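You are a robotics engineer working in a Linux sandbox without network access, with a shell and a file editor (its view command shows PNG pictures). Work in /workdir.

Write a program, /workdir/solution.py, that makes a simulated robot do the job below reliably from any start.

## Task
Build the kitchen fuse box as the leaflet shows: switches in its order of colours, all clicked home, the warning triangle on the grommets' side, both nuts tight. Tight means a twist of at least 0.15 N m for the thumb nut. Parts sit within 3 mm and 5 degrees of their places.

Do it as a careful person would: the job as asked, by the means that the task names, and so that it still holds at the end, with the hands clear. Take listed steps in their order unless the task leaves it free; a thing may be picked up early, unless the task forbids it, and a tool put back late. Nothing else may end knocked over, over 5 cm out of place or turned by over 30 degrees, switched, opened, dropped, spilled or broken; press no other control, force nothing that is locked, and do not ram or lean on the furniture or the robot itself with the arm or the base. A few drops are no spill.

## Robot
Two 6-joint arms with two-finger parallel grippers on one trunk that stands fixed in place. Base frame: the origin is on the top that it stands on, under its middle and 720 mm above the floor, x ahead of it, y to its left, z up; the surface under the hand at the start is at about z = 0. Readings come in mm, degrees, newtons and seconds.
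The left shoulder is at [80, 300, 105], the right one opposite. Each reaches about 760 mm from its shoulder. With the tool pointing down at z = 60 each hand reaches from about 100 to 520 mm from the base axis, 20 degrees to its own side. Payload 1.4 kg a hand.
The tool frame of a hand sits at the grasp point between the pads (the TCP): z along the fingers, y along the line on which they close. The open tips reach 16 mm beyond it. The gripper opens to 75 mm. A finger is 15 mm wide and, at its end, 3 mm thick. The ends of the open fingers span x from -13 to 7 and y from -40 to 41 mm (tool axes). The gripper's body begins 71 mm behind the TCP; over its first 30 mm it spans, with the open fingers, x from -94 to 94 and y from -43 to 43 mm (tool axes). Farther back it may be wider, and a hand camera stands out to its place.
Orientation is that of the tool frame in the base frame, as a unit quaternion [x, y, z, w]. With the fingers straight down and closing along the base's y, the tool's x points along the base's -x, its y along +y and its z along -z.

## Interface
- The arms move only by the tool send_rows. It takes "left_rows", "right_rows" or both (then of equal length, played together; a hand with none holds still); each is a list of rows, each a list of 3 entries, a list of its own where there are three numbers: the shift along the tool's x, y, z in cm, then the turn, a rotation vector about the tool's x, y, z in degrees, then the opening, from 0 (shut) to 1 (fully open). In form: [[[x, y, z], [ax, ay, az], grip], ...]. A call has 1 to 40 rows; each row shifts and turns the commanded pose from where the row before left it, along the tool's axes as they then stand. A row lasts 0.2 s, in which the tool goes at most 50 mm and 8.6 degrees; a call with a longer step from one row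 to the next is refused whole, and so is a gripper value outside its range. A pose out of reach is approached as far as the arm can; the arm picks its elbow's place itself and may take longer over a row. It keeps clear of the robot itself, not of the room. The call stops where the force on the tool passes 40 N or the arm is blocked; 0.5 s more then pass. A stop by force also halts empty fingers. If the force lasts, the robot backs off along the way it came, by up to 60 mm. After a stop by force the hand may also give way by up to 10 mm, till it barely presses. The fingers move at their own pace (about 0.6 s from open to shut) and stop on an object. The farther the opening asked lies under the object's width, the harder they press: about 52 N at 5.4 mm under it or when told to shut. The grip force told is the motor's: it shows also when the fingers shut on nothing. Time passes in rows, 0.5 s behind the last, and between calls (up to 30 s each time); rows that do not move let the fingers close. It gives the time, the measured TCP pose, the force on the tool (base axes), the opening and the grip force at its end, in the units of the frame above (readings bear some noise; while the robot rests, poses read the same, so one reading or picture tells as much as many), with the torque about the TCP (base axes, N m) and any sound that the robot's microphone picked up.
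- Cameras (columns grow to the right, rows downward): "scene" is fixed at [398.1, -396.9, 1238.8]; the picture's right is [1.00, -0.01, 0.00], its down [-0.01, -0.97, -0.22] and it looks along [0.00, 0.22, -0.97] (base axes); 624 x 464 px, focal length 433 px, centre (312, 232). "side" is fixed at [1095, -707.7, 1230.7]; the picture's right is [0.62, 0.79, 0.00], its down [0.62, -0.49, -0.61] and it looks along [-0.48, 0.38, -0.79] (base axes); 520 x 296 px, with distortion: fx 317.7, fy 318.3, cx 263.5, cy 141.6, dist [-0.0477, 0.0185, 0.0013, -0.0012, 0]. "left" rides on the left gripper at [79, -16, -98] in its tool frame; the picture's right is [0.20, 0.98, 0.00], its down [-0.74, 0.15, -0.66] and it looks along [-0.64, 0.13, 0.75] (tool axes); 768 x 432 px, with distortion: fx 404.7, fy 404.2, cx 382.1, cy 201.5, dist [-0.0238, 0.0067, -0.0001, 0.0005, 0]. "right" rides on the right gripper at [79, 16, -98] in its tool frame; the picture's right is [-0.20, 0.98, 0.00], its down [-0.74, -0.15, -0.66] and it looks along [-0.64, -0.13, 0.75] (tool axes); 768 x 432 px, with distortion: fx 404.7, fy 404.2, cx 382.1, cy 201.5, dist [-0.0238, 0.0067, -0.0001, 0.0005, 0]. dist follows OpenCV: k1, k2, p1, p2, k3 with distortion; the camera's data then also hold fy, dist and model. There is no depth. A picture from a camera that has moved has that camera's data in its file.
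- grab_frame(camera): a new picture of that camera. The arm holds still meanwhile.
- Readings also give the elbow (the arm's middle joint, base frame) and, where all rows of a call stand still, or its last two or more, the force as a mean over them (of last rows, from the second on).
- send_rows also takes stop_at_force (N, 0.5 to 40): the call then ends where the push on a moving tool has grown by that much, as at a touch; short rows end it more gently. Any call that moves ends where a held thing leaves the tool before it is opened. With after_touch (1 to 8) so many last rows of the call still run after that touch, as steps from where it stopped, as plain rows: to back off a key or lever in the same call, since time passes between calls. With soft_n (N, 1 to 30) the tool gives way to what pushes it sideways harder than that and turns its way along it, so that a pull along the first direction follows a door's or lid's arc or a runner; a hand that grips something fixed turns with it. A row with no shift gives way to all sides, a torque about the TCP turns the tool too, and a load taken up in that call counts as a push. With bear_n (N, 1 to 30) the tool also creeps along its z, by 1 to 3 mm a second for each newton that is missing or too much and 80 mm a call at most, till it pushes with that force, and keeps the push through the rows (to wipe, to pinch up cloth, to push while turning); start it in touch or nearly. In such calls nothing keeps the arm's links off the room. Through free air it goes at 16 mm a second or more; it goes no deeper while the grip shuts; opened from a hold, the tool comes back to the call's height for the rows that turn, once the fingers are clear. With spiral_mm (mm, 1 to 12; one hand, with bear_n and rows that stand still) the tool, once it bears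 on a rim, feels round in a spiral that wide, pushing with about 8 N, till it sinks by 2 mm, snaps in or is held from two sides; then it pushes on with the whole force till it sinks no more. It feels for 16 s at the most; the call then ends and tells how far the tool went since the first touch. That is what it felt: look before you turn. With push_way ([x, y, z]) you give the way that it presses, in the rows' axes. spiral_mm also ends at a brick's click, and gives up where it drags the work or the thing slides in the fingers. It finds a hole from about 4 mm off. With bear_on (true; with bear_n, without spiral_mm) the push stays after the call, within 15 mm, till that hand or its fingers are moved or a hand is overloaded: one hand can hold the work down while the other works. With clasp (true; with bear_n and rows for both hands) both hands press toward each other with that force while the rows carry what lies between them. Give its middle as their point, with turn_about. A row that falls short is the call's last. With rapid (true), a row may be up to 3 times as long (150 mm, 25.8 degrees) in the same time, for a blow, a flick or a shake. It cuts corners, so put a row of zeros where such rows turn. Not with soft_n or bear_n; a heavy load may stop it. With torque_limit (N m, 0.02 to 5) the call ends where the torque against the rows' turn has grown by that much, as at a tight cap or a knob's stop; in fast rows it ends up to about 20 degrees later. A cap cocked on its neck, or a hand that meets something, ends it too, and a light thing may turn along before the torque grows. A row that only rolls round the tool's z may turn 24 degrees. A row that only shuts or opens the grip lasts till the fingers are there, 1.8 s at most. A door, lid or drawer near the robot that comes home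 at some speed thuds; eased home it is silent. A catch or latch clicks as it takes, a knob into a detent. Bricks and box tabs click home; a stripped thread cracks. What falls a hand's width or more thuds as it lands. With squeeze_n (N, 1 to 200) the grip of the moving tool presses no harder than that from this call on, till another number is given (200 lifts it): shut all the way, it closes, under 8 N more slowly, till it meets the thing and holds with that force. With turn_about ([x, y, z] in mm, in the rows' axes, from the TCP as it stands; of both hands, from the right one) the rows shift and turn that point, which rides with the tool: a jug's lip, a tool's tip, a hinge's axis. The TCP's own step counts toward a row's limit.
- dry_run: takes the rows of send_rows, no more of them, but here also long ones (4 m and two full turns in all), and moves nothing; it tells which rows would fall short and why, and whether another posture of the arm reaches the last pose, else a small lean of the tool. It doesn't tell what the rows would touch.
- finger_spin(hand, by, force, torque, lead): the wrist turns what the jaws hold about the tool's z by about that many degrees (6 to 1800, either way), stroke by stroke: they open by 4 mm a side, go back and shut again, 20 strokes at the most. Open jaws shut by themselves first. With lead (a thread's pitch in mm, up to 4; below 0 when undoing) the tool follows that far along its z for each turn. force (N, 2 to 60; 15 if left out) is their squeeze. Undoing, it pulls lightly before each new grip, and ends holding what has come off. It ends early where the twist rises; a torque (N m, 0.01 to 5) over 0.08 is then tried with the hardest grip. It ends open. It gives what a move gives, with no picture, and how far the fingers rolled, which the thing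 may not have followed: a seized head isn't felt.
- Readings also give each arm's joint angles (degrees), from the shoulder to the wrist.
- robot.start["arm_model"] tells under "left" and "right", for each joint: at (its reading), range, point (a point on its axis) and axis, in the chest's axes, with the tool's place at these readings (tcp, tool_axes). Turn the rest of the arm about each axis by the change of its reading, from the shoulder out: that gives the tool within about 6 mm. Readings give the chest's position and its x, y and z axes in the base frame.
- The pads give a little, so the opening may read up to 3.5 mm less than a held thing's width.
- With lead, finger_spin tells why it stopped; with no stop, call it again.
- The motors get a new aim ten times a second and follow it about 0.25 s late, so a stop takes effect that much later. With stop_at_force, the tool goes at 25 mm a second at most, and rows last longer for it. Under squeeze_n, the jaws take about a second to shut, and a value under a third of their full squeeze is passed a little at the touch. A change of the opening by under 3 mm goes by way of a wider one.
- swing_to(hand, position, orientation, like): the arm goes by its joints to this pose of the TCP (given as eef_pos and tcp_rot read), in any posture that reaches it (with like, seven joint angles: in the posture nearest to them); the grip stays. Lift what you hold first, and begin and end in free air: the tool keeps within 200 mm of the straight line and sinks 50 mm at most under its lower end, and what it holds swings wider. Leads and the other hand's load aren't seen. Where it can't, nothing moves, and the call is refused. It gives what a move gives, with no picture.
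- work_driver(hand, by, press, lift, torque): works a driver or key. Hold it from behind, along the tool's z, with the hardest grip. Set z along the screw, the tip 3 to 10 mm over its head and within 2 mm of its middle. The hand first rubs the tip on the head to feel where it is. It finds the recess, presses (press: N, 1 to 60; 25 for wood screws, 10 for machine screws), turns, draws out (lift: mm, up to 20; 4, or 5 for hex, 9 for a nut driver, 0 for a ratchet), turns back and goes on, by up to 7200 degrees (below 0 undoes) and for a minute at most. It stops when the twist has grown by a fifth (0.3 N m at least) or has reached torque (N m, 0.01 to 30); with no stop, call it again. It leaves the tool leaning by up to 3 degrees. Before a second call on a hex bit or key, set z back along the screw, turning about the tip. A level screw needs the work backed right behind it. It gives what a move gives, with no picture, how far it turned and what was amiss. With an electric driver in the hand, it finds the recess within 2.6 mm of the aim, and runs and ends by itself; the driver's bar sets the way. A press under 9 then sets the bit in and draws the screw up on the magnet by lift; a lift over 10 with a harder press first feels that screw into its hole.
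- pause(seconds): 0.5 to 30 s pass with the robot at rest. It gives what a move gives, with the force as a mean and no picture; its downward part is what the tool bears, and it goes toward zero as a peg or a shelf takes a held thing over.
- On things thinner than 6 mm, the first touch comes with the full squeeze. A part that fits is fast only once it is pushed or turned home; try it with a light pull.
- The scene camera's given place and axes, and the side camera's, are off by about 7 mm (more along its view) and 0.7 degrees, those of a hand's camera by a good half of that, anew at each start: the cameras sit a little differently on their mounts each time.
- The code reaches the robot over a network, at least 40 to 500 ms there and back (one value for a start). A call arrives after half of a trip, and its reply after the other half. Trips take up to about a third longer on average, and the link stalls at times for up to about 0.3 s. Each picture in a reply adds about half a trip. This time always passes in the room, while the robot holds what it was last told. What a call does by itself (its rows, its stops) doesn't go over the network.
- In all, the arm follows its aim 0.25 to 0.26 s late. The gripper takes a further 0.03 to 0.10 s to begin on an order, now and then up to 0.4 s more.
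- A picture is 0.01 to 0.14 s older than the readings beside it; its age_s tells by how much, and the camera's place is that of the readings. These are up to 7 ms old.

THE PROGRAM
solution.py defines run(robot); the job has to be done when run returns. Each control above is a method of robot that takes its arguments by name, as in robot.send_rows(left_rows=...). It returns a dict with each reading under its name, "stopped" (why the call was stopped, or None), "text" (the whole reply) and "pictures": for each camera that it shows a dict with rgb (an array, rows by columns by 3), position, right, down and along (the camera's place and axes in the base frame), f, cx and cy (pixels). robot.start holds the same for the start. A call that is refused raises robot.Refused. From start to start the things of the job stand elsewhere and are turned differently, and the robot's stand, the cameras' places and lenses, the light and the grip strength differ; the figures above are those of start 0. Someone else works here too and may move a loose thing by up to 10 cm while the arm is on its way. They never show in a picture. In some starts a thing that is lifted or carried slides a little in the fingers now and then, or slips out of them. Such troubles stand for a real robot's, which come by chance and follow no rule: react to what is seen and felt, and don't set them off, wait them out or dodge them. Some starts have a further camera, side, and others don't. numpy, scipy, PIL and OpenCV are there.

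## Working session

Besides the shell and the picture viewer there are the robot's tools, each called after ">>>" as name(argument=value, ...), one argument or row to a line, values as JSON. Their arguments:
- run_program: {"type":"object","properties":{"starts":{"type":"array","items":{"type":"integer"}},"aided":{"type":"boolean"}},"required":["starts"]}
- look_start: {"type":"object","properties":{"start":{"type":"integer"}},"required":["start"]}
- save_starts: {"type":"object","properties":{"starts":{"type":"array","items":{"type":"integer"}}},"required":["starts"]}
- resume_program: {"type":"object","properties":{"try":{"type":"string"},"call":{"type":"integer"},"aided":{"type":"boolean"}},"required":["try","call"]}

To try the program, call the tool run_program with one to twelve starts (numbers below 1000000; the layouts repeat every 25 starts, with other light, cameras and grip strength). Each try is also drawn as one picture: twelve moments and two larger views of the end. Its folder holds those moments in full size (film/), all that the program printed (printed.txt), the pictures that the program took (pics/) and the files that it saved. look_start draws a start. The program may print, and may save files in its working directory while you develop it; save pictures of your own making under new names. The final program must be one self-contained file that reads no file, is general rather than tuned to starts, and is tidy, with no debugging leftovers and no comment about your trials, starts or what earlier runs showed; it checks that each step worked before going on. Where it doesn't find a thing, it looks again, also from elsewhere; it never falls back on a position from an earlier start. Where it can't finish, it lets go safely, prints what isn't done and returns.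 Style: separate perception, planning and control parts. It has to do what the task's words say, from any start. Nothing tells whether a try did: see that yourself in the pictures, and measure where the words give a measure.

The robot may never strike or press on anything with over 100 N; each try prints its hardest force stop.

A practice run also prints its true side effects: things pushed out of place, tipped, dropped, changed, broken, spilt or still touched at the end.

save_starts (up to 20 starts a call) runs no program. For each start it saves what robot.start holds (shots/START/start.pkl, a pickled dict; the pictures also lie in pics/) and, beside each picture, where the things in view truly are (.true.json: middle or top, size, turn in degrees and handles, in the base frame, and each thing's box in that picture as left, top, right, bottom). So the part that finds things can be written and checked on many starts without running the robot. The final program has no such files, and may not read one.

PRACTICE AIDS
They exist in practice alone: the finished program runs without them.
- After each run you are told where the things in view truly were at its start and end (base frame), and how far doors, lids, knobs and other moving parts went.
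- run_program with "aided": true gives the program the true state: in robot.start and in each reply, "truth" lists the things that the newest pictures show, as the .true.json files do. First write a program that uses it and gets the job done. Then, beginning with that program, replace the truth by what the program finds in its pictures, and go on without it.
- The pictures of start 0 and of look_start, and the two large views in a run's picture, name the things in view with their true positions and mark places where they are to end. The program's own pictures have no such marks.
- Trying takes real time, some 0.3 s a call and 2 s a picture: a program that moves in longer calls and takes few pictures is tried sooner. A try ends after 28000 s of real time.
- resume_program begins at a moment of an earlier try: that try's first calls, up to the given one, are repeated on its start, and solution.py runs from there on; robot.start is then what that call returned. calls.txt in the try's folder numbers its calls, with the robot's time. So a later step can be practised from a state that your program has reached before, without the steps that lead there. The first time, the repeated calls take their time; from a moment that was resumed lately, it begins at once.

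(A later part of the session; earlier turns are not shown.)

```bash
cd /workdir; cat src/42_search.py
```

```text
# ======================================================================================================
# Perception: finding things
# ======================================================================================================

WORK_AREA = np.array([380, 680])
UNSURVEYED = Thing(Shape([block((-200, 900), both(1300), (0, 85), GREY),
                          prism('y', [(400, 85), (900, 85), (900, 190), (600, 190)], *both(1300), GREY)]), np.eye(4))


def rightness(view, shape, pose, screens):
    """How much better a shape suits a view at a pose than turned round."""
    return preference(view, Thing(shape, pose), Thing(shape, pose @ HALF_TURN), screens)


def best_fit(view, shape, candidates, screens, across):
    """The best good fit, and its pose, from candidate poses on the table; (NO_FIT, None) where there is none."""
    def fitted(pose):
        fit = align(view, Thing(shape, pose), screens, on_table(pose, across, 5, across / 2, across / 4))
        return (fit, pose @ from_twist(fit.twist)) if fit.good else (NO_FIT, None)

    fit, pose = max(map(fitted, candidates), key=lambda result: result[0].score, default=(NO_FIT, None))
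    return fitted(pose @ HALF_TURN) if fit.good and rightness(view, shape, pose, screens) < 0 else (fit, pose)


def find_box(view, screens, expected=None):
    """Where the fuse box's base is in a view, anywhere before the robot or about at an expected pose; None if it isn't."""
    if expected is None:
        centre, radius, yaws = np.array([330.0, 0]), (230, 420), range(0, 360, 10)
    else:
        centre, radius, yaws = expected[:2, 3], 90, yaw_of(expected) + np.arange(-15, 16, 5)
    shape = base_shape()
    found = template_search(view, shape, [turn('z', yaw) for yaw in yaws], centre, radius, screens)
    return best_fit(view, shape, [pose for _, pose in found], screens, 8 if expected is None else 16)[1]


def find_stands(view, box, screens):
    """The leaflet stands in a view; they face the robot."""
    stands, shape, headings = [], stand_shape(), [turn('z', yaw) for yaw in range(-110, -69, 5)]
    for _ in range(2):
        found = [(score, Thing(shape, pose)) for y in (-600, 0, 600) for score, pose in
                 template_search(view, shape, headings, box[:2, 3] + [90, y], (130, 300), screens + stands, 1)]
        score, stand = max(found, key=lambda result: result[0])
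        if score < 0.5:
            break
        stand.pose = stand.pose @ from_twist(align(view, stand, screens + stands, on_table(stand.pose, 12, 3)).twist)
        stands.append(stand)
    return stands


def shown_share(view, thing, screens):
    return in_sight(view, view.pose, screens, upper_points(thing)).mean()


def see_through(view, thing, margin=3):
    """Share of a thing's place in a view that shows the bare table for a margin around, though the thing should hide it."""
    offset = thing.middle - view.pose[:3, 3]
    if offset @ view.pose[:3, 2] < 0.5 * np.linalg.norm(offset):
        return 0.0
    grid = pixel_grid(view, thing, 900)
    _, colour, _, owner = cast([thing], view.pose[:3, 3], view.rays(grid))
    opaque = (owner == 0) & (colour[:, None] != [WOOD, PALE_WOOD, BROWN, GLASS, BRASS, NICKEL]).any(2).all(1)
    columns, rows = grid.reshape(-1, 2)[opaque].astype(int).T
    return float((view.bareness[rows, columns] > 1.2 + margin * view.focal[0] / np.linalg.norm(offset)).sum() / (opaque.sum() + 40))


def overflow(view, thing, colour):
    """Share of a narrow band round a thing in a view that shows a colour, as it would if the thing were part of a larger one."""
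    scale = view.focal[0] / np.linalg.norm(thing.middle - view.pose[:3, 3])
    body = painted(thing.shape, np.ones(len(thing.shape.solids)), np.zeros(3), view.project(apply(thing.pose, thing.shape.corners)), view.size)
    apart = cv2.distanceTransform((body < 0).astype(np.uint8), cv2.DIST_L2, 3) - 1
    tones = tone(view.rgb[(apart > 2 * scale) & (apart < 7 * scale)])
    return float((likeness(tones, colour) > np.maximum(likeness(tones, BROWN), 0.3)).sum() / (len(tones) + 1))


def remoteness(box, points):
    """About 0 for points within the working ground round the box, and 1 at its border."""
    return (((points - box.middle)[..., :2] / [400, 600]) ** 12).sum(-1)


class Sighting(Thing):
    """A kind of part that fits a view at a pose, flat or leaning, where its key colour shows at a pixel."""

    def __init__(self, kind, seed, score, pose, leaning=False):
        super().__init__(kind.shape, pose)
        self.kind, self.seed, self.score, self.leaning = kind, seed, score, leaning


class Review:
    """Checks the loose parts in a view, forgets those that are gone and looks for those that are missing.

    A part that fits badly or is not proven yet has to compete with all that looks alike. A new part must not stand
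    where one of the witnesses, which are earlier views, shows the bare table.
    """

    STEP = 3
    RANGE = 520
    LIKELY = 0.88

    def __init__(self, world, view, witnesses=()):
        self.world, self.view, self.witnesses, self.origin = world, view, list(witnesses), view.pose[:3, 3]
        self.confirmed, self.doubted = [], {}
        for part in sorted(world.loose(), key=self._distance):
            if part.kind.grasps or not part.sure:
                self._check(part)
        self.wanted = world.unsure(world.kinds) + [part.kind for part in self.doubted]
        if self.wanted:
            self._search()
        for part, score in self.doubted.items():
            part.proven |= score > 0
            part.score -= 0.2 * (score == 0 and shown_share(view, part, world.screens(part)) > 0.6)
            if part.score < self.LIKELY - 0.05:
                world.forget(part)
        self.confirmed = [part for part in self.confirmed if part in world.parts]

    def _distance(self, thing):
        return np.linalg.norm(thing.middle - self.origin)

    def _merit(self, kind, pose, fit, leaning=False):
        """1 for a fit at its kind's par; less for a part that is leaning, lies far off or has toppled without a cause."""
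        toppled = pose[2, 2] < 0.7 and not kind.holder and not self.world.spilled(pose[:3, 3])
        doubts = 0.15 * toppled + 0.05 * leaning + 0.3 * min(remoteness(self.world.box, pose[:3, 3]), 1.5)
        return 1 + fit.score - kind.par - doubts if fit.good else 0.0

    def _check(self, part):
        world, view = self.world, self.view
        share = shown_share(view, part, world.screens(part))
        if share < 0.2 or self._distance(part) > self.RANGE:
            return
        fit = world.track(view, part, part.slack(4, 5)) if share > 0.5 else world.refine(view, part)
        backward = fit.good and share > 0.6 and rightness(view, part.shape, part.pose, world.screens(part)) < -0.15
        if backward or not fit.good and see_through(view, part) > 0.2:
            return world.forget(part)
        if fit.good:
            self.confirmed.append(part)
        score = self._merit(part.kind, part.pose, fit, part.leaning)
        anew = not part.proven and unit(part.middle - self.origin) @ part.first_ray < 0.975
        if share > 0.6:
            part.score = max(part.score, score)
            part.proven |= anew and score > 1.25
            if not fit.good or anew and not part.proven:
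                self.doubted[part] = score

    def _search(self):
        view, size = self.view, self.view.size // self.STEP
        self.pixels = (np.stack(np.meshgrid(np.arange(size[0]), np.arange(size[1])), -1) + 0.5) * self.STEP - 0.5
        self.rays = view.rays(self.pixels)
        self.tones = tone(cv2.resize(view.rgb, tuple(size), interpolation=cv2.INTER_AREA))
        self.likes = {colour: likeness(self.tones, colour) for colour in PALETTE}
        self.best = np.max(list(self.likes.values()), 0)
        ground = view.on_level(self.pixels, 20).reshape(size[1], size[0], 3)
        distance = np.linalg.norm(ground - self.origin, axis=2)
        self.areas = (self.STEP * distance / view.focal[0]) ** 2
        self.open = (distance < self.RANGE + 60) & (np.abs(ground[..., :2] - self.world.box.pose[:2, 3]) < WORK_AREA + 50).all(2)
        self.spilled = self.open & self.world.spilled(ground)
        self.open &= ~self._spread(cast(self.world.scenery + self.world.fixtures + view.arms, self.origin, self.rays)[3] >= 0)
        self._explain(self.world.things(*self.doubted))
        for family in ('bright', 'dark', 'pale'):
            if any(kind.family == family for kind in self.wanted):
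                for sighting in self._sightings([kind for kind in self.world.kinds if kind.family == family]):
                    self._adopt(sighting)
            self._explain([part for part, score in self.doubted.items() if part.kind.family == family and score])

    def _spread(self, mask):
        return cv2.dilate(mask.reshape(self.open.shape).astype(np.uint8), np.ones((3, 3))) > 0

    def _explain(self, things):
        """Rules out the pixels where things show; round a spill, where a part may lie on them, only those that have their colours."""
        _, colours, _, owner = cast(things, self.origin, self.rays)
        for colour in np.unique(colours[owner >= 0], axis=0):
            alike = likeness(self.tones, colour) > 0.25 * self.best
            self.open &= ~(self._spread((owner >= 0) & (colours == colour).all(1)) & (alike | ~self.spilled))

    def _seeds(self, kind):
        """The middles of the unexplained patches that have the kind's key colour and a likely size, largest first.

        A holder has no such patch; it is screwed down square to the box, and its pattern is scanned for.
        """
        if not kind.grasps:
            headings = [turn('z', yaw_of(self.world.box.pose) + angle) for angle in (0, 90)]
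            centre = self.view.on_level(self.view.size * [0.5, 0.4], 0)[0, :2]
            found = template_search(self.view, kind.shape, headings, centre, 220, self.world.screens(), 1)
            return [self.view.project(apply(pose, kind.key_point)) for score, pose in found if score > 0.27]
        like = self.likes[kind.key]
        count, labels = cv2.connectedComponents((self.open & (like > 0.45) & (like > 0.7 * self.best)).astype(np.uint8))
        areas = np.bincount(labels.ravel(), self.areas.ravel())
        least = np.where(np.bincount(labels.ravel(), self.spilled.ravel()) > 0, 0.015, 0.12)
        likely = [label for label in range(1, count) if least[label] < areas[label] / kind.key_area < 5]
        return [self.pixels[labels == label].mean(0) for label in sorted(likely, key=lambda label: -areas[label])[:4]]

    def _rivals(self, seed):
        """The doubted parts that fit badly or would show at a pixel."""
        return [part for part, score in self.doubted.items() if not score or cast([part], self.origin, self.view.rays(seed))[3][0] == 0]

    def _best(self, kind, seed, fits, screens, leaning=False):
        """The best likely sighting from triples of a fit, its pose and the shape that was fitted; None if there is none."""
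        sightings = []
        for fit, pose, shape in fits:
            score = self._merit(kind, pose, fit, leaning) if fit.good else 0
            if score > self.LIKELY and self._possible(Thing(kind.shape, pose if leaning else kind.laid(pose)), screens, 0.12 + max(score - 1, 0) / 2):
                sightings.append(Sighting(kind, seed, score - 0.8 * max(overflow(self.view, Thing(shape, pose), kind.key) - 0.1, 0), pose, leaning))
        return max((sighting for sighting in sightings if sighting.score > self.LIKELY), key=lambda sighting: sighting.score, default=None)

    def _flat(self, kind, seed):
        """The best sighting at a pixel of a part that rests on the table."""
        screens, fits = self.world.screens(*self._rivals(seed)), []
        for rest, shape in zip(kind.rests, kind.guises):
            anchor, upright = apply(rest, kind.key_point), rest is kind.rests[0]
            poses = [turn('z', yaw) @ shift(*-anchor[:2]) @ rest for yaw in range(0, 360 // len(kind.twins) if upright else 360, 12)]
            found = template_search(self.view, shape, poses, self.view.on_level(seed, anchor[2])[0, :2], 24, screens, 2)
            poses = [pose for score, pose in found if score > 0.27 and self._possible(Thing(kind.shape, pose), screens, 0.25)]
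            fits.append((*best_fit(self.view, shape, poses[:1 + (upright or bool(kind.holder))], screens, 4), shape))
        return self._best(kind, seed, fits, screens)

    def _leaning(self, kind, seed):
        """The best sighting at a pixel of a part that leans or lies on other things."""
        view, rivals, shape, poses, fits = self.view, self._rivals(seed), kind.shape, [], []
        centre, screens, space = view.on_level(seed, 30)[0, :2], self.world.screens(*rivals), Space(self.world.things(*rivals))
        for rest in kind.leanings:
            anchor = apply(rest, kind.key_point)
            place = view.on_level(seed, anchor[2])[0, :2] - centre
            poses += [planar(*place, yaw) @ shift(*-anchor[:2]) @ rest for yaw in range(0, 360, 18)]
        for score, pose in template_search(view, shape, poses, centre, 20, screens, 7):
            if score > 0.4:
                nearer = np.array([shift(*unit(self.origin - pose[:3, 3]) * step) @ pose for step in range(0, 110, 4)])
                pose = nearer[np.argmax(space.clearance(nearer, skin_balls(shape)) > -4)]
                for distance, angle in ((4, 8), (3, 5)):
                    fit = align(view, Thing(shape, pose), screens, anyhow(shape, distance, angle))
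                    pose = pose @ from_twist(fit.twist)
                fits += [(fit, pose, shape)] * bool(apply(pose, shape.corners)[:, 2].min() > -7)
        return self._best(kind, seed, fits, screens, True)

    def _possible(self, thing, screens, tolerance):
        """Whether a thing may be at its place; a hand's camera is less sure of its aim than a fixed one."""
        def denies(witness):
            return see_through(witness, thing, np.linalg.norm(thing.middle - witness.pose[:3, 3]) / (40 if witness.camera.parent else 280)) > tolerance

        return ((np.abs(thing.middle - self.world.box.middle)[:2] < WORK_AREA).all() and shown_share(self.view, thing, screens) > 0.45
                and see_through(self.view, thing) < tolerance and not any(map(denies, self.witnesses)))

    def _sightings(self, rivals):
        """Sightings of the wanted kinds among some rivals, and of the other rivals at the same places; the best first."""
        found = []
        for kind in sorted(rivals, key=lambda kind: kind not in self.wanted):
            seeds = self._seeds(kind)
            for seed in seeds:
                near = [other for other in found if np.linalg.norm(other.seed - seed) * self._distance(other) < 22 * self.view.focal[0]]
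                if (near or kind in self.wanted) and not any(other.kind is kind and other.score > 1.1 for other in near):
                    found += filter(None, [self._flat(kind, seed)])
            for seed in [seed for seed in seeds if self.world.spilled(self.view.on_level(seed, 20)[0])][:2]:
                scores = [other.score for other in found if other.kind is kind] + [self.doubted.get(part, 0) for part in self.world.loose(kind)]
                if kind in self.wanted and kind.grasps and max(scores, default=0) < 1.08:
                    found += filter(None, [self._leaning(kind, seed)])
        return sorted(found, key=lambda sighting: -sighting.score)

    def _clashes(self, sighting, thing):
        """Whether a sighting and a thing cannot both be where they are; undisturbed parts keep out of each other's bounds."""
        def enters(a, b):
            points = apply(inverse(b.pose) @ a.pose, a.shape.skin)
            return ((points > b.shape.low + 3.5) & (points < b.shape.high - 3.5)).all(1).any()

        if sighting.kind.holder and thing.shape is sighting.kind.holder.shape:
            return False
        if np.linalg.norm(sighting.middle - thing.middle) < 9:
            return True
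        if thing in self.world.scenery:
            return thing.shape.distance(apply(inverse(thing.pose), [sighting.middle]))[0] < 0
        if self.world.spilled(sighting.middle):
            return max(overlap(sighting, thing), overlap(thing, sighting)) > 4.5 + 2 * sighting.leaning
        return enters(sighting, thing) or enters(thing, sighting)

    def _adopt(self, sighting):
        """Adds a part for a sighting, in the place of less likely ones if need be."""
        world, kind = self.world, sighting.kind
        losers = [part for part in self.doubted if self._clashes(sighting, part)]
        if any(self.doubted[part] > sighting.score - 0.06 for part in losers):
            return
        if any(self._clashes(sighting, thing) for thing in world.things(*self.doubted)):
            return
        if not world.missing([kind]) and not any(part.kind is kind for part in losers):
            losers += sorted(world.loose(kind), key=lambda part: part.score)[:1]
            if not losers or losers[-1].kind is not kind or losers[-1].score > sighting.score - 0.06:
                return
        for part in losers:
            world.forget(part)
            self.doubted.pop(part, None)
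        ray = unit(sighting.middle - self.origin)
        if kind.holder and sighting.pose[2, 2] > 0.9 and not sighting.leaning and world.missing([kind.holder]):
            world.add(kind.holder, kind.holder.laid(sighting.pose), 5, sighting.score, ray)
        if sighting.leaning:
            part = world.add(kind, sighting.pose, 5, sighting.score, ray, True)
        else:
            part = world.add(kind, kind.laid(sighting.pose), 10, sighting.score, ray)
        if not world.refine(self.view, part, sighting.pose).good:
            return world.forget(part)
        self._explain([part])


class Ground:
    """What a series of views has shown of the table, cell by cell."""

    PITCH = 10

    def __init__(self, world):
        self.world = world
        xs, ys = (middle + np.arange(-half, half + 1, self.PITCH) for middle, half in zip(world.box.middle, WORK_AREA))
        self.cells = np.stack(np.meshgrid(xs, ys, [0]), -1)[:, :, 0]
        self.bare, self.pale = np.zeros((2,) + self.cells.shape[:2], bool)
        self.fenced = self._under([fence for fence in world.fences if fence is not UNSURVEYED])
        self.looks, self.views = 2.0 * self.fenced, {}

    def _under(self, things):
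        covered = np.zeros(self.bare.shape, np.uint8)
        for thing in things:
            corners = (apply(thing.pose, thing.shape.corners) - self.cells[0, 0])[:, :2] / self.PITCH
            cv2.fillConvexPoly(covered, cv2.convexHull(np.rint(corners).astype(np.int32)), 1)
        return cv2.dilate(covered, np.ones((3, 3))) > 0

    def _hidden(self, things, origin, which):
        hidden = np.zeros(which.shape, bool)
        hidden[which] = cast(things, origin, unit(self.cells[which] - origin))[3] >= 0
        return hidden

    def take_in(self, view):
        origin, pixels = view.pose[:3, 3], view.project(self.cells)
        distance = np.linalg.norm(self.cells - origin, axis=2)
        shown = view.inside(pixels, 10) & ((self.cells - origin) @ view.pose[:3, 2] > 0.3 * distance) & (origin[2] > 0.3 * distance)
        shown &= ~self._hidden(view.arms, origin, shown)
        self.bare |= shown & (cv2.remap(view.bareness, pixels.astype(np.float32), None, cv2.INTER_NEAREST) > 4 * view.focal[0] / distance)
        self.pale |= shown & (likeness(tone(view.sample(pixels)), WHITE) > 0.6)
        self.looks += shown & (distance < Review.RANGE - 60)
        self.views[view] = shown

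    def _foreign(self):
        """The cells at which something showed that is neither the table nor a known thing, and those under known things."""
        things = self.world.things()
        foreign, taken = np.zeros(self.bare.shape, bool), self._under(things)
        for view, shown in self.views.items():
            asked = shown & ~self.bare & ~taken & ~foreign
            foreign |= asked & ~self._hidden(things, view.pose[:3, 3], asked)
        return foreign, taken

    def next_target(self, near):
        """Points where a look is most likely to find something, with a liking for those close to a point."""
        foreign, taken = self._foreign()
        doubt = np.where(self.bare, 0.004, np.where(foreign, 1, 0.15)) * ~taken * 0.25 ** self.looks
        doubt = np.maximum(doubt, self._under([part for part in self.world.loose() if not part.sure]) * 0.5 ** self.looks)
        doubt += 4 * (foreign & self.world.spilled(self.cells)) * 0.7 ** self.looks * ~self.fenced
        doubt /= 1 + 10 * remoteness(self.world.box, self.cells)
        chances = np.sqrt(cv2.GaussianBlur(doubt, (0, 0), 5)) / (1 + np.linalg.norm(self.cells - near, axis=2) / 400)
        around = np.linalg.norm(self.cells - self.cells.reshape(-1, 3)[chances.argmax()], axis=2)
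        self.looks += 0.7 * (around < 80)
        weights = (doubt * np.exp(-(around / 110) ** 2)).ravel() + 1e-30
        return self.cells.reshape(-1, 3)[np.random.default_rng(0).choice(len(weights), 30, p=weights / weights.sum())] + [0, 0, 15]

    def fences(self):
        """Blocks over foreign things, high ones over pale things, and beyond the ground that was surveyed."""
        foreign = cv2.morphologyEx(self._foreign()[0].astype(np.uint8), cv2.MORPH_OPEN, np.ones((3, 3))) > 0
        tall = cv2.morphologyEx((foreign & self.pale).astype(np.uint8), cv2.MORPH_OPEN, np.ones((5, 5))) > 0
        blocks = [block((-200, 900), (side * WORK_AREA[1], side * 1300) + self.world.box.pose[1, [3, 3]], (0, 130), GREY) for side in (-1, 1)]
        for mask, height in ((foreign, 28), (tall, 150)):
            for column in range(0, mask.shape[1], 3):
                ends = np.flatnonzero(np.diff(np.r_[0, mask[:, column:column + 3].any(1), 0])).reshape(-1, 2)
                xs = self.cells[0, column, 0] + np.array([-0.5, 2.5]) * self.PITCH
                blocks += [block(xs, self.cells[0, 0, 1] + (run - 0.5) * self.PITCH, (0, height), GREY) for run in ends]
        return [Thing(Shape([solid]), np.eye(4)) for solid in blocks]
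```

```bash
cd /workdir; cat src/45_space.py src/46_looking.py src/47_transfer.py
```

```text
# ======================================================================================================
# Planning: free space and paths
# ======================================================================================================


class Space:
    """The table and the things on it, as obstacles."""

    FAR = 30.0

    def __init__(self, things):
        self.things = []
        for thing in things:
            corners = apply(thing.pose, thing.shape.corners)
            self.things.append((thing.shape, inverse(thing.pose).astype(np.float32), corners.min(0), corners.max(0)))

    def room(self, centres, radii, table=True):
        """For each set of balls, with centres given as sets by 3 by balls, the least distance from the obstacles."""
        centres, radii = centres.astype(np.float32), radii.astype(np.float32)
        lows, highs = (centres - radii).min(2), (centres + radii).max(2)
        result = np.minimum(lows[:, 2], self.FAR) if table else np.full(len(centres), self.FAR, np.float32)
        for shape, inward, low, high in self.things:
            near = np.flatnonzero(np.maximum(lows - high, low - highs).max(1) < result)
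            if len(near):
                local = inward[:3, :3] @ centres[near] + inward[:3, 3:]
                middle, half = (v[:, None].astype(np.float32) for v in (shape.middle, shape.high - shape.middle))
                rows, which = np.nonzero((np.abs(local - middle) - half).max(1) - radii < result[near, None])
                if len(rows):
                    np.minimum.at(result, near[rows], shape.distance(local[rows, :, which]) - radii[which])
        return result.astype(float)

    def clearance(self, poses, balls, table=True):
        """For each pose, the least distance from the obstacles of balls (x, y, z, radius) that ride with it."""
        columns = np.vstack([balls.T[:3], np.ones(len(balls))], dtype=np.float32)
        return self.room(poses[:, :3].astype(np.float32) @ columns, balls[:, 3], table)


PARKED = np.array([-55, -20, 92, 72, 90, 0.0])
LINK_RADII = np.array([42, 42, 52, 48, 42, 42, 42, 45.0])


def link_centres(points):
    """Centres of balls that cover the upper arm and the forearm, from the points on the joints' axes."""
    return np.stack([points[..., joint, :] + share * (points[..., joint + 1, :] - points[..., joint, :])
                     for joint, shares in ((1, (0.5, 0.75, 1)), (2, (0.2, 0.4, 0.6, 0.8, 1))) for share in shares], -2)


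def from_rod(centres, start, end):
    along = (end - start)[..., None, :]
    share = np.clip(((centres - start[..., None, :]) * along).sum(-1) / (along ** 2).sum(-1), 0, 1)
    return np.linalg.norm(centres - start[..., None, :] - share[..., None] * along, axis=-1)


def body_clearance(model, joints, opening):
    """For an array of postures, about how far the arm is from its own body, the mast and the other arm when parked."""
    tool, points, _ = model.chain(joints)
    # A ball is x, y, z, radius and the share of the opening by which it moves along y.
    pairs = [(1, 10, 6, 12, 0.5), (-10, 2, -44, 26, 0.5), (-8, 43, -55, 30, 0), (-66, 40, -64, 34, 0)]
    balls = np.array([(x, side * y, z, radius, side * share) for x, y, z, radius, share in pairs for side in (-1, 1)]
                     + [(-37, 0, -123, 38, 0), (81, 17 if model.side == 'right' else -17, -110, 27, 0)])
    centres = apply(tool, balls[:, :3]) + (np.reshape(opening, (-1, 1)) * balls[:, 4])[..., None] * tool[:, None, :3, 1]
    plates = [np.linalg.norm(np.maximum(np.abs(centres - model.base * [1, side, 1] + [3, 0, 0]) - [32, 104, 54], 0), axis=-1) for side in (1, -1)]
    own = plates + [from_rod(centres, np.array([0, 0, -50.0]), np.array([0, 0, 45.0])) - 45,
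                    np.linalg.norm(centres - points[:, 1:2], axis=-1) - 40, from_rod(centres, points[:, 1], points[:, 2]) - 28]
    centres, radii = np.concatenate([centres, points[:, 4:], link_centres(points)], 1), np.r_[balls[:, 3], 45, 45, LINK_RADII]
    other = model.chain(PARKED)[1] * [1, -1, 1]
    foreign = [np.linalg.norm(centres[..., :2], axis=-1) - 20] + [from_rod(centres, *other[i:i + 2]) - 60 for i in (1, 2)]
    return np.minimum((np.min(own, 0) - balls[:, 3]).min(1), (np.min(foreign, 0) - radii).min(1))


def strain(hand, poses, opening):
    """For an array of tool poses, a cost that grows near the joints' limits and the robot's body; inf beyond them."""
    joints = hand.readings_for(poses)
    leeway = hand.model.leeway(joints)
    cost = np.full(leeway.shape, np.inf)
    reached = (leeway > 2.5) & (joints[..., 2] > 14)
    body = body_clearance(hand.model, joints[reached], np.broadcast_to(opening, cost.shape)[reached])
    stretch = np.maximum(45 - joints[reached][:, 2], 0) / 20
    cost[reached] = np.where(body > 8, (np.maximum(9 - leeway[reached], 0) / 4) ** 2 + (np.maximum(24 - body, 0) / 8) ** 2 + stretch, np.inf)
    return cost


def swept(hand, a, b):
    """How far the hand and its load move between postures, roughly."""
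    first, second = hand.model.forward(a), hand.model.forward(b)
    return np.linalg.norm(first[..., :3, 3] - second[..., :3, 3], axis=-1) + 1.5 * np.abs(a - b).max(-1)


def leaned(hand, pose, limit=45, leeway=4):
    """The posture for a pose, with the fingers leaning outward about the tool's point as little as reach demands."""
    axis = np.cross(unit((pose[:3, 3] - hand.model.base) * [1, 1, 0]), [0, 0, 1])
    joints = hand.readings_for(np.array([about(pose[:3, 3], turn(axis, angle)) @ pose for angle in np.linspace(0, limit, 16)]))
    reached = np.flatnonzero(hand.model.leeway(joints) > leeway)
    return joints[reached[0]] if len(reached) else None


def stepping_stones(hand, start, goal, spare, seed):
    """Postures above both ends of a path and high over the table, and a number of spare ones at random."""
    stones = []
    for joints in (start, goal):
        pose = hand.pose_at(joints)
        inward = unit((hand.model.base - pose[:3, 3]) * [1, 1, 0])
        for rise, back in ((15, 0), (35, 0), (65, 0), (100, 0), (135, 0), (35, 40), (80, 70), (120, 120), (70, -50)):
            stones.append(leaned(hand, shift(*(inward * back + [0, 0, rise])) @ pose))
        stones.append(leaned(hand, pose @ shift(z=-45)))
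    for share, middle in itertools.product((0, 0.5, 1), ([-15, 98, 72, 90], [-5, 75, 72, 90], [10, 62, 72, 90])):
        ends = start + share * (goal - start)
        stones.append(np.r_[ends[0], middle, ends[5]])
    stones = np.array([stone for stone in stones if stone is not None])
    random = np.random.default_rng(seed)
    pool = np.vstack([stones, start, goal])
    extra = pool[random.integers(len(pool), size=spare)] + random.normal(size=(spare, 6)) * [8, 8, 8, 10, 10, 20]
    stones = np.vstack([stones, extra])
    return stones[hand.model.leeway(stones) > 3]


def find_path(hand, space, balls, opening, goal):
    """Postures, one for each row of a call, that take the hand and its load to a goal; None where none is found.

    The path keeps a margin that grows with the distance from its ends, and it is slower where room is scarce.
    """
    def room(joints):
        links = link_centres(hand.model.chain(joints)[1]).swapaxes(1, 2)
        return np.min([space.clearance(hand.pose_at(joints), balls), space.room(links, LINK_RADII),
                       np.maximum(body_clearance(hand.model, joints, opening) - 2, -1)], 0)

    def needed(joints):
        return np.min([np.minimum(0.6 * own, own - 0.5) + 0.12 * swept(hand, joints, end) for own, end in zip(own_room, ends)]
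                      + [np.full(len(joints), 13.0)], 0)

    def leg(a, b):
        return a + np.linspace(0, 1, int(swept(hand, a, b) / 7) + 2)[:, None] * (b - a)

    ends = np.array([hand.joints, goal])
    own_room = room(ends)
    for spare in (0, 60, 250):
        stones = stepping_stones(hand, *ends, spare, spare)
        nodes = np.vstack([ends, stones[room(stones) > needed(stones)]])
        costs = swept(hand, nodes[:, None], nodes[None]) + 25
        checked = np.zeros(costs.shape, bool)
        for _ in range(250):
            lengths, before = dijkstra(costs, indices=0, return_predecessors=True)
            if lengths[1] > 1e5:
                break
            route = [1]
            while route[0] != 0:
                route.insert(0, before[route[0]])
            open_legs = [(i, j) for i, j in zip(route, route[1:]) if not checked[i, j]]
            if not open_legs:
                postures = np.vstack([leg(nodes[i], nodes[j]) for i, j in zip(route, route[1:])])
                return paced(hand, postures, room(postures))
            for i, j in open_legs:
                postures = leg(nodes[i], nodes[j])
                free = room(postures)
                costs[i, j] = costs[j, i] = costs[i, j] * (1 + np.maximum(25 - free, 0).mean() / 10) if (free > needed(postures)).all() else 1e6
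                checked[i, j] = checked[j, i] = True
    return None


def paced(hand, postures, room):
    """A path's postures spaced out in time: slowly at its ends and corners and near obstacles."""
    steps = swept(hand, postures[:-1], postures[1:])
    done = np.cumsum(steps)
    corners = np.r_[0, done[steps < 1e-6], done[-1]]
    speed = np.minimum(6 + 1.4 * np.maximum(room[1:], 0), 12 + 0.6 * np.abs(done[:, None] - corners).min(1))
    clock = np.r_[0, np.cumsum(np.maximum(steps / speed, np.abs(np.diff(postures, axis=0)).max(1) / 7) + 1e-6)]
    times = np.linspace(0, clock[-1], int(clock[-1]) + 2)[1:]
    return np.array([np.interp(times, clock, column) for column in postures.T]).T


# ======================================================================================================
# Planning: where to look from
# ======================================================================================================

GAZES = unit([[0, -0.22, 1], [-0.5, -0.2, 1], [0.5, -0.2, 1]])
ATTITUDES = np.array([turn('z', heading) @ turn('y', pitch) @ turn('x', roll) @ DOWN for heading in range(0, 360, 20)
                      for pitch in range(-60, 49, 12) for roll in (-24, -12, 0, 12, 24)])


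def viewpoints(hand, opening, space, things, points, distance, near, used=(), headroom=85):
    """Postures, best first, from which the hand's camera sees the points from about a distance.

    They lie close to a given posture and not behind the robot, keep the fingers high and the camera off the places used.
    """
    attitude, gaze, factors = (a.ravel() for a in np.meshgrid(range(len(ATTITUDES)), range(len(GAZES)), [0.7, 0.85, 1, 1.2, 1.5, 2]))
    cameras = (ATTITUDES @ hand.camera.local)[attitude]
    rays = np.einsum('nij,nj->ni', cameras[:, :3, :3], GAZES[gaze])
    cameras[:, :3, 3] = points.mean(0) - rays * (distance * factors)[:, None]
    tools = cameras @ inverse(hand.camera.local)
    costs = strain(hand, tools, opening) + 4 * np.abs(np.log(factors)) + 1.5 * (gaze > 0) + 5 * (1 + rays[:, 2]) + 9 * np.maximum(rays[:, 2] + 0.75, 0)
    costs += (np.maximum(headroom + 16 - tools[:, 2, 3], 0) / 15) ** 2
    for place in used:
        costs += 8 * np.exp(-(np.linalg.norm(cameras[:, :3, 3] - place, axis=1) / 130) ** 2)
    alive = np.flatnonzero(np.isfinite(costs))
    joints = hand.readings_for(tools[alive])
    costs = costs[alive] + swept(hand, joints, near) / 130 + np.where(np.abs(joints[:, 0]) > 105, np.inf, 0)
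    order = np.argsort(costs)[:500]
    costs[order] += crowding(space.clearance(tools[alive[order]], hand_hull(opening, 8)) - 10, 18)
    options = []
    for index in sorted(order, key=costs.__getitem__)[:50]:
        if np.isinf(costs[index]) or (options and costs[index] > min(options)[0] + 1.5):
            break
        screens = things + [Thing(hand_shape(opening), tools[alive[index]])] + hand.links(joints[index])
        hidden = 1 - in_sight(hand.lens, cameras[alive[index]], screens, points).mean()
        options.append((costs[index] + 9 * hidden, index))
    return [joints[index] for _, index in sorted(options)]

# ======================================================================================================
# Planning: which hand takes a part how, and where it is set down on its way
# ======================================================================================================

LIFT = shift(z=10)
SPARES = (13, 7)
LOOSE = 5
NUT_OPENING = 38
STROKE_STEP = 8
SKEWS = [skew for skew in itertools.product((0, 12, -12, 22, -22, 30, -30), (0, 22, -22)) if any(skew)]


class Move:
    """One hand brings a part with one grasp to a target: its seat (in the box's frame) or a place on the table."""

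    def __init__(self, kind, hand, grasp, way, target, cost):
        self.kind, self.hand, self.grasp, self.way, self.target, self.cost = kind, hand, grasp, way, target, cost


def cheapest(moves):
    return min(filter(None, moves), key=lambda move: move.cost, default=None)


def crowding(room, wanted):
    """Cost of having less room than wanted; inf with next to none."""
    return np.where(room > 0.4, 3 * (np.maximum(wanted - room, 0) / wanted) ** 2, np.inf)


def between(start, end, count):
    """Poses on the straight way from one pose to another, the end among them."""
    rotation = to_twist(inverse(start) @ end) * [0, 0, 0, 1, 1, 1]
    return np.array([shift(*(end - start)[:3, 3] * share) @ start @ from_twist(rotation * share) for share in np.linspace(0, 1, count + 1)[1:]])


def skin_balls(shape, pose=np.eye(4)):
    return np.pad(apply(pose, shape.skin), ((0, 0), (0, 1)))


def fingers_spare(space, pose, grasp):
    """How much wider than the part the fingers best open to take it at a pose, and the cost of the room left."""
    tool = pose @ grasp.pose
    tools = np.array([tool, *between(tool, tool @ grasp.back, 3), LIFT @ tool])
    costs = [crowding(space.clearance(tools, hand_hull(grasp.opening(spare)), False).min(), 7) + (SPARES[0] - spare) / 5 for spare in SPARES]
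    return SPARES[np.argmin(costs)], float(min(costs))


def seat_room(space, seat, tool, width):
    """The least room of the fingers on the last stretch into a seat, where the tool has the given pose, and as they let go."""
    tools = np.array([shift(z=rise) @ tool for rise in np.linspace(0, seat.entry[-1][2, 3], 4)])
    return min(space.clearance(tools, hand_hull(opening), False).min() for opening in (width - 2, width + LOOSE))


class Transfer:
    """Finds the cheapest chain of moves that brings a part to its seat.

    The graph's nodes are holds (a hand and a grasp) and places on the table; room is checked only along chains tried.
    Holds and places like those of moves that have failed cost more. The held grasp is one that a hand has already.
    """

    RELAY = 7.0
    AWKWARD = 24.0

    def __init__(self, hands, space, box, seat, failed=(), held=None):
        self.hands, self.space, self.box, self.seat, self.kind = hands, space, box, seat, seat.kind
        self.failed, self.held = [move for move in failed if move.kind is self.kind], held
        self.grasps = self.kind.grasps + ([held] if held else [])
        self.holds = [(hand, grasp) for hand in hands for grasp in self.grasps]
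        self.tools = np.array([grasp.pose for grasp in self.grasps])
        self.own = np.array([grasp.cost + sum(2 + (move.grasp.square is grasp) for move in self.failed
                                              if move.hand is hand and gap(move.grasp.square.pose, grasp.pose)[1] < 25) for hand, grasp in self.holds])
        self.lifting = self.own + [np.inf if grasp.weak or grasp is held else 0 for _, grasp in self.holds]
        self.seated = [seat.pose @ twin for twin in self.kind.twins]
        self.at_seat = np.array([self._seat_costs(pose) for pose in self.seated])
        if seat.way == 'screw':
            self.at_seat += 12 * np.minimum(self.at_seat / 6, 1).mean(0) - 4
        self.places, self.at_places = [], np.zeros((0, len(self.holds)))
        self.checked = set()

    def _strain(self, grasps, variants, usable):
        """For each hand and grasp the worst strain over variants of the tool poses, which are arrays ending in grasps by 4 by 4."""
        costs = []
        for hand in self.hands:
            cost = np.where(np.broadcast_to(usable, variants[0].shape[:-2]), 0.0, np.inf)
            openings = np.broadcast_to([grasp.opening(SPARES[0]) for grasp in grasps], cost.shape)
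            for poses in variants:
                alive = np.isfinite(cost)
                cost[alive] = np.maximum(cost[alive], strain(hand, poses[alive], openings[alive]))
            costs.append(cost)
        return np.concatenate(costs, -1)

    def _seat_costs(self, pose):
        variants = [self.box @ offset @ pose @ self.tools for offset in (np.eye(4), self.seat.entry[-1])]
        slants = np.array([grasp.slant for grasp in self.grasps])
        penalty = (slants / (30 if self.seat.way == 'screw' else 60)) ** 2
        return self._strain(self.grasps, variants, slants < 62) + np.tile(penalty, len(self.hands))

    def _table_costs(self, poses, grasps=None):
        """For poses that are alike but for their place and heading on the table, the costs of all holds, or of skewed ones."""
        grasps = grasps or self.grasps
        tools, backs = poses[:, None] @ np.array([grasp.pose for grasp in grasps]), np.array([grasp.back for grasp in grasps])
        heights = np.array([grasp.headroom(poses[0], SPARES[0]) for grasp in grasps])
        slants = np.degrees(np.arccos(np.clip(-tools[0, :, 2, 2], -1, 1)))
        extra = crowding(heights, 2.5) + (slants / 50) ** 2
        return self._strain(grasps, [tools, tools @ backs, LIFT @ tools], np.isfinite(extra)) + np.tile(extra, len(self.hands))

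    def _add_places(self, poses, limit):
        """Adds up to so many of the poses as places, where the part has room."""
        poses = poses[np.random.default_rng(0).permutation(len(poses))[:4 * limit]]
        room = self.space.clearance(poses, skin_balls(self.kind.shape), False)
        chosen = np.flatnonzero(room > 9)[:limit]
        if len(chosen):
            extra = (Space.FAR - room[chosen]) / 20 + sum(4 * (np.linalg.norm((poses[chosen] - move.target)[:, :2, 3], axis=1) < 45)
                                                          for move in self.failed if move.way != 'seat')
            self.places += list(poses[chosen])
            self.at_places = np.vstack([self.at_places, self._table_costs(poses[chosen]) + extra[:, None]])

    def _add_free_places(self, rests):
        """Places between the arms and in open ground before each, at a number of headings."""
        spots = np.array([(x, y, 0) for x in range(140, 441, 50) for y in range(-560, 561, 40)], float)
        reach = np.min([np.linalg.norm(spots - hand.model.base, axis=1) for hand in self.hands], 0)
        room = self.space.clearance(np.array([shift(*spot) for spot in spots]), np.array([[0, 0, 5, 25.0]]), False)
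        shared, open_ground = (room > 0) & (np.abs(spots[:, 1]) < 130), (room >= Space.FAR) & (spots[:, 1] % 80 == 0)
        spots = spots[(shared | open_ground) & (reach > 150) & (reach < 430) & (np.abs(spots[:, 1] - self.box[1, 3]) < 520)]
        for rest in rests:
            self._add_places(np.array([planar(x, y, yaw) @ rest for x, y, _ in spots for yaw in range(0, 360, 30)]), 300)

    def first_move(self, pose):
        """The first move of the best chain from a pose on the table; None where there is no chain."""
        at_start = self._table_costs(pose[None])[0]
        direct = self._search(pose, at_start + self.lifting, 0)
        if direct and direct.cost < self.RELAY + 3:
            return direct
        upright = pose[2, 2] > 0.9 and self.kind.steady[0] is self.kind.rests[0]
        self._add_free_places(self.kind.steady[:1] if upright else self.kind.steady)
        move = self._search(pose, at_start + self.lifting, 3)
        if move is None or move.cost > self.AWKWARD:
            move = cheapest([move] + [self._skewed(pose, skew, 0) for skew in SKEWS])
        return move or self._drag(pose, at_start + self.own)

    def onward_move(self, hand):
        """Where the hand that has the held grasp should set the part down."""
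        self._add_free_places(self.kind.steady)
        return self._search(None, np.array([0 if hold == (hand, self.held) else np.inf for hold in self.holds]), 3, 1)

    def aside_move(self, pose, away_from):
        """A move to a free place well away from a point."""
        self._add_free_places([rest for rest in self.kind.steady if rest[2, :3] @ pose[2, :3] > 0.9])
        far = np.linalg.norm(np.array(self.places)[:, :2, 3] - away_from[:2], axis=1) > 260
        self.at_places[~far] = np.inf
        move = self._search(pose, self._table_costs(pose[None])[0] + self.lifting, 3, 1)
        return move or cheapest(self._skewed(pose, skew, 1) for skew in SKEWS)

    def _skewed(self, pose, skew, least):
        """The first move of the best chain that begins with a skewed grasp; the part must not turn far into the table."""
        grasps = [grasp.skewed(*skew, pose) for grasp in self.grasps]
        costs = self._table_costs(pose[None], grasps)[0].reshape(len(self.hands), -1)
        for index in np.flatnonzero(np.isfinite(costs).any(0)):
            grasp = grasps[index]
            lowest = apply(pose @ grasp.pose @ inverse(grasp.square.pose), self.kind.shape.corners)[:, 2].min()
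            fitting = lowest > -5 and self.kind.room(grasp.pose, grasp.opening(SPARES[-1])) > 1.5
            costs[:, index] += 4 + grasp.play / 3 if fitting else np.inf
        return self._search(pose, costs.ravel() + self.lifting, 3, least, starts=grasps)

    def _drag(self, pose, at_start):
        """A short slide over the table to a place from which a chain goes on."""
        first = len(self.places)
        steps = [planar(x, y, 0) @ about(pose[:3, 3], turn('z', yaw)) @ pose for yaw in (0, -25, 25, -50, 50)
                 for x, y in itertools.product(range(-150, 151, 30), repeat=2)]
        self._add_places(np.array(steps), 400)
        balls = skin_balls(self.kind.shape)
        least = min(5, self.space.clearance(pose[None], balls, False)[0] - 1)
        barred = np.zeros(self.at_places.shape)
        barred[:first] = np.inf
        barred[first:] += np.array([[sum(gap(pose, place)) / 60] for place in self.places[first:]]).reshape(-1, 1)
        for _ in range(300):
            move = self._search(pose, at_start, 3, 1, barred)
            if move is None:
                return None
            index, hold = next(i for i, place in enumerate(self.places) if place is move.target), self.holds.index((move.hand, move.grasp))
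            poses = between(pose, move.target, 16)
            tools = poses @ move.grasp.pose
            if self.space.clearance(poses, balls, False).min() < least:
                barred[index] = np.inf
            elif self.space.clearance(tools, hand_hull(move.grasp.width), False).min() < 2 or np.isinf(strain(move.hand, tools, move.grasp.width)).any():
                barred[index, hold] = np.inf
            else:
                return Move(self.kind, move.hand, move.grasp, 'drag', move.target, move.cost)
        return None

    def _search(self, pose, at_start, most, least=0, first_leg=0.0, starts=None):
        """The first move of the cheapest chain with so many stops at most and least.

        first_leg adds to the first stop's costs, and starts are the grasps as they are begun at the start.
        """
        count, at_start, started, starts = len(self.tools), at_start.copy(), set(), starts or self.grasps
        for _ in range(3000):
            total, links = self._cheapest(at_start, most if self.places else 0, least, first_leg)
            if not links:
                return None
            fresh = [link for link in links if (*link[:2], link[2] % count) not in self.checked | started]
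            if not fresh:
                (_, _, hold), (where, index, _) = links[:2]
                target = (self.seated if where == 'seat' else self.places)[index]
                return Move(self.kind, self.holds[hold][0], starts[hold % count], where, target, total)
            where, index, hold = fresh[0]
            (started if where == 'start' else self.checked).add((where, index, hold % count))
            grasp, alike = self.holds[hold][1], slice(hold % count, None, count)
            if where == 'seat':
                room = seat_room(self.space, self.seat, self.box @ self.seated[index] @ grasp.pose, grasp.width)
                self.at_seat[index, alike] += crowding(room, 3)
            elif where == 'place':
                self.at_places[index, alike] += fingers_spare(self.space, self.places[index], grasp)[1]
            elif pose is not None:
                at_start[alike] += fingers_spare(self.space, pose, starts[hold % count])[1]
        return None

    def _cheapest(self, at_start, most, least, first_leg):
        """Total cost and links (where, index, hold) of the cheapest chain; no links where there is none."""
        onward = self.at_seat.min(0)
        totals, steps = [at_start + onward + (np.inf if least else 0)], []
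        for stops in range(most):
            if min(total.min() for total in totals) < (stops + 1) * self.RELAY:
                break
            usable = np.flatnonzero(np.isfinite(onward + self.lifting))
            if not len(usable):
                break
            taking = self.at_places[:, usable] + (onward + self.lifting)[usable]
            leaving = self.at_places + taking.min(1, keepdims=True) + self.RELAY
            steps.append((leaving, usable[taking.argmin(1)]))
            onward = leaving.min(0)
            totals.append(at_start + ((leaving + first_leg).min(0) if np.ndim(first_leg) else onward))
        stops, hold = np.unravel_index(np.argmin(totals), np.shape(totals))
        if np.isinf(totals[stops][hold]):
            return np.inf, []
        total, links = float(totals[stops][hold]), [('start', 0, hold)]
        for leaving, taken in steps[:stops][::-1]:
            place = (leaving[:, hold] + (first_leg[:, hold] if np.ndim(first_leg) and len(links) == 1 else 0)).argmin()
            links += [('place', place, hold), ('place', place, taken[place])]
            hold = taken[place]
        return total, links + [('seat', self.at_seat[:, hold].argmin(), hold)]


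def pressing_attitude(hand, space, spot):
    """The best turn of the shut hand for pressing down on a spot; None where it cannot get there."""
    attitudes = ATTITUDES[ATTITUDES[:, 2, 2] < -0.75]
    tools = shift(*spot) @ attitudes @ shift(*-FINGERTIP)
    costs = np.maximum(strain(hand, shift(z=-8) @ tools, 0), strain(hand, shift(z=20) @ tools, 0)) + 30 * (1 + attitudes[:, 2, 2])
    order = np.argsort(costs)[:60]
    costs = costs[order] + crowding(space.clearance(shift(z=4) @ tools[order], hand_hull(0)), 4)
    return attitudes[order[costs.argmin()]] if np.isfinite(costs.min()) else None


def stroke(hand, space, nut, grip):
    """Poses of the tool along the longest clockwise sweep about a nut's axis for which it has reach and room.

    The grip is the tool's pose in the nut's frame.
    """
    poses = np.array([nut @ turn('z', -angle) @ grip for angle in range(0, 360, STROKE_STEP)])
    free = np.isfinite(strain(hand, poses, NUT_OPENING) + strain(hand, shift(z=12) @ poses, NUT_OPENING))
    free &= space.clearance(shift(z=3) @ poses, hand_hull(NUT_OPENING)) > 1
    lengths = [np.argmin(np.roll(free, -first)) for first in range(len(poses))]
    return np.roll(poses, -np.argmax(lengths), 0)[:max(lengths)]


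def turning_hold(hands, space, kind, nut):
    """The hand and the grasp with the longest and most upright strokes on a nut at a pose."""
    holds = [(hand, grasp) for hand in hands for grasp in kind.grasps if grasp.pose[1, 1] > 0.999]
    return max(holds, key=lambda hold: len(stroke(hold[0], space, nut, hold[1].pose)) / (1 + (hold[1].slant / 20) ** 2))
```

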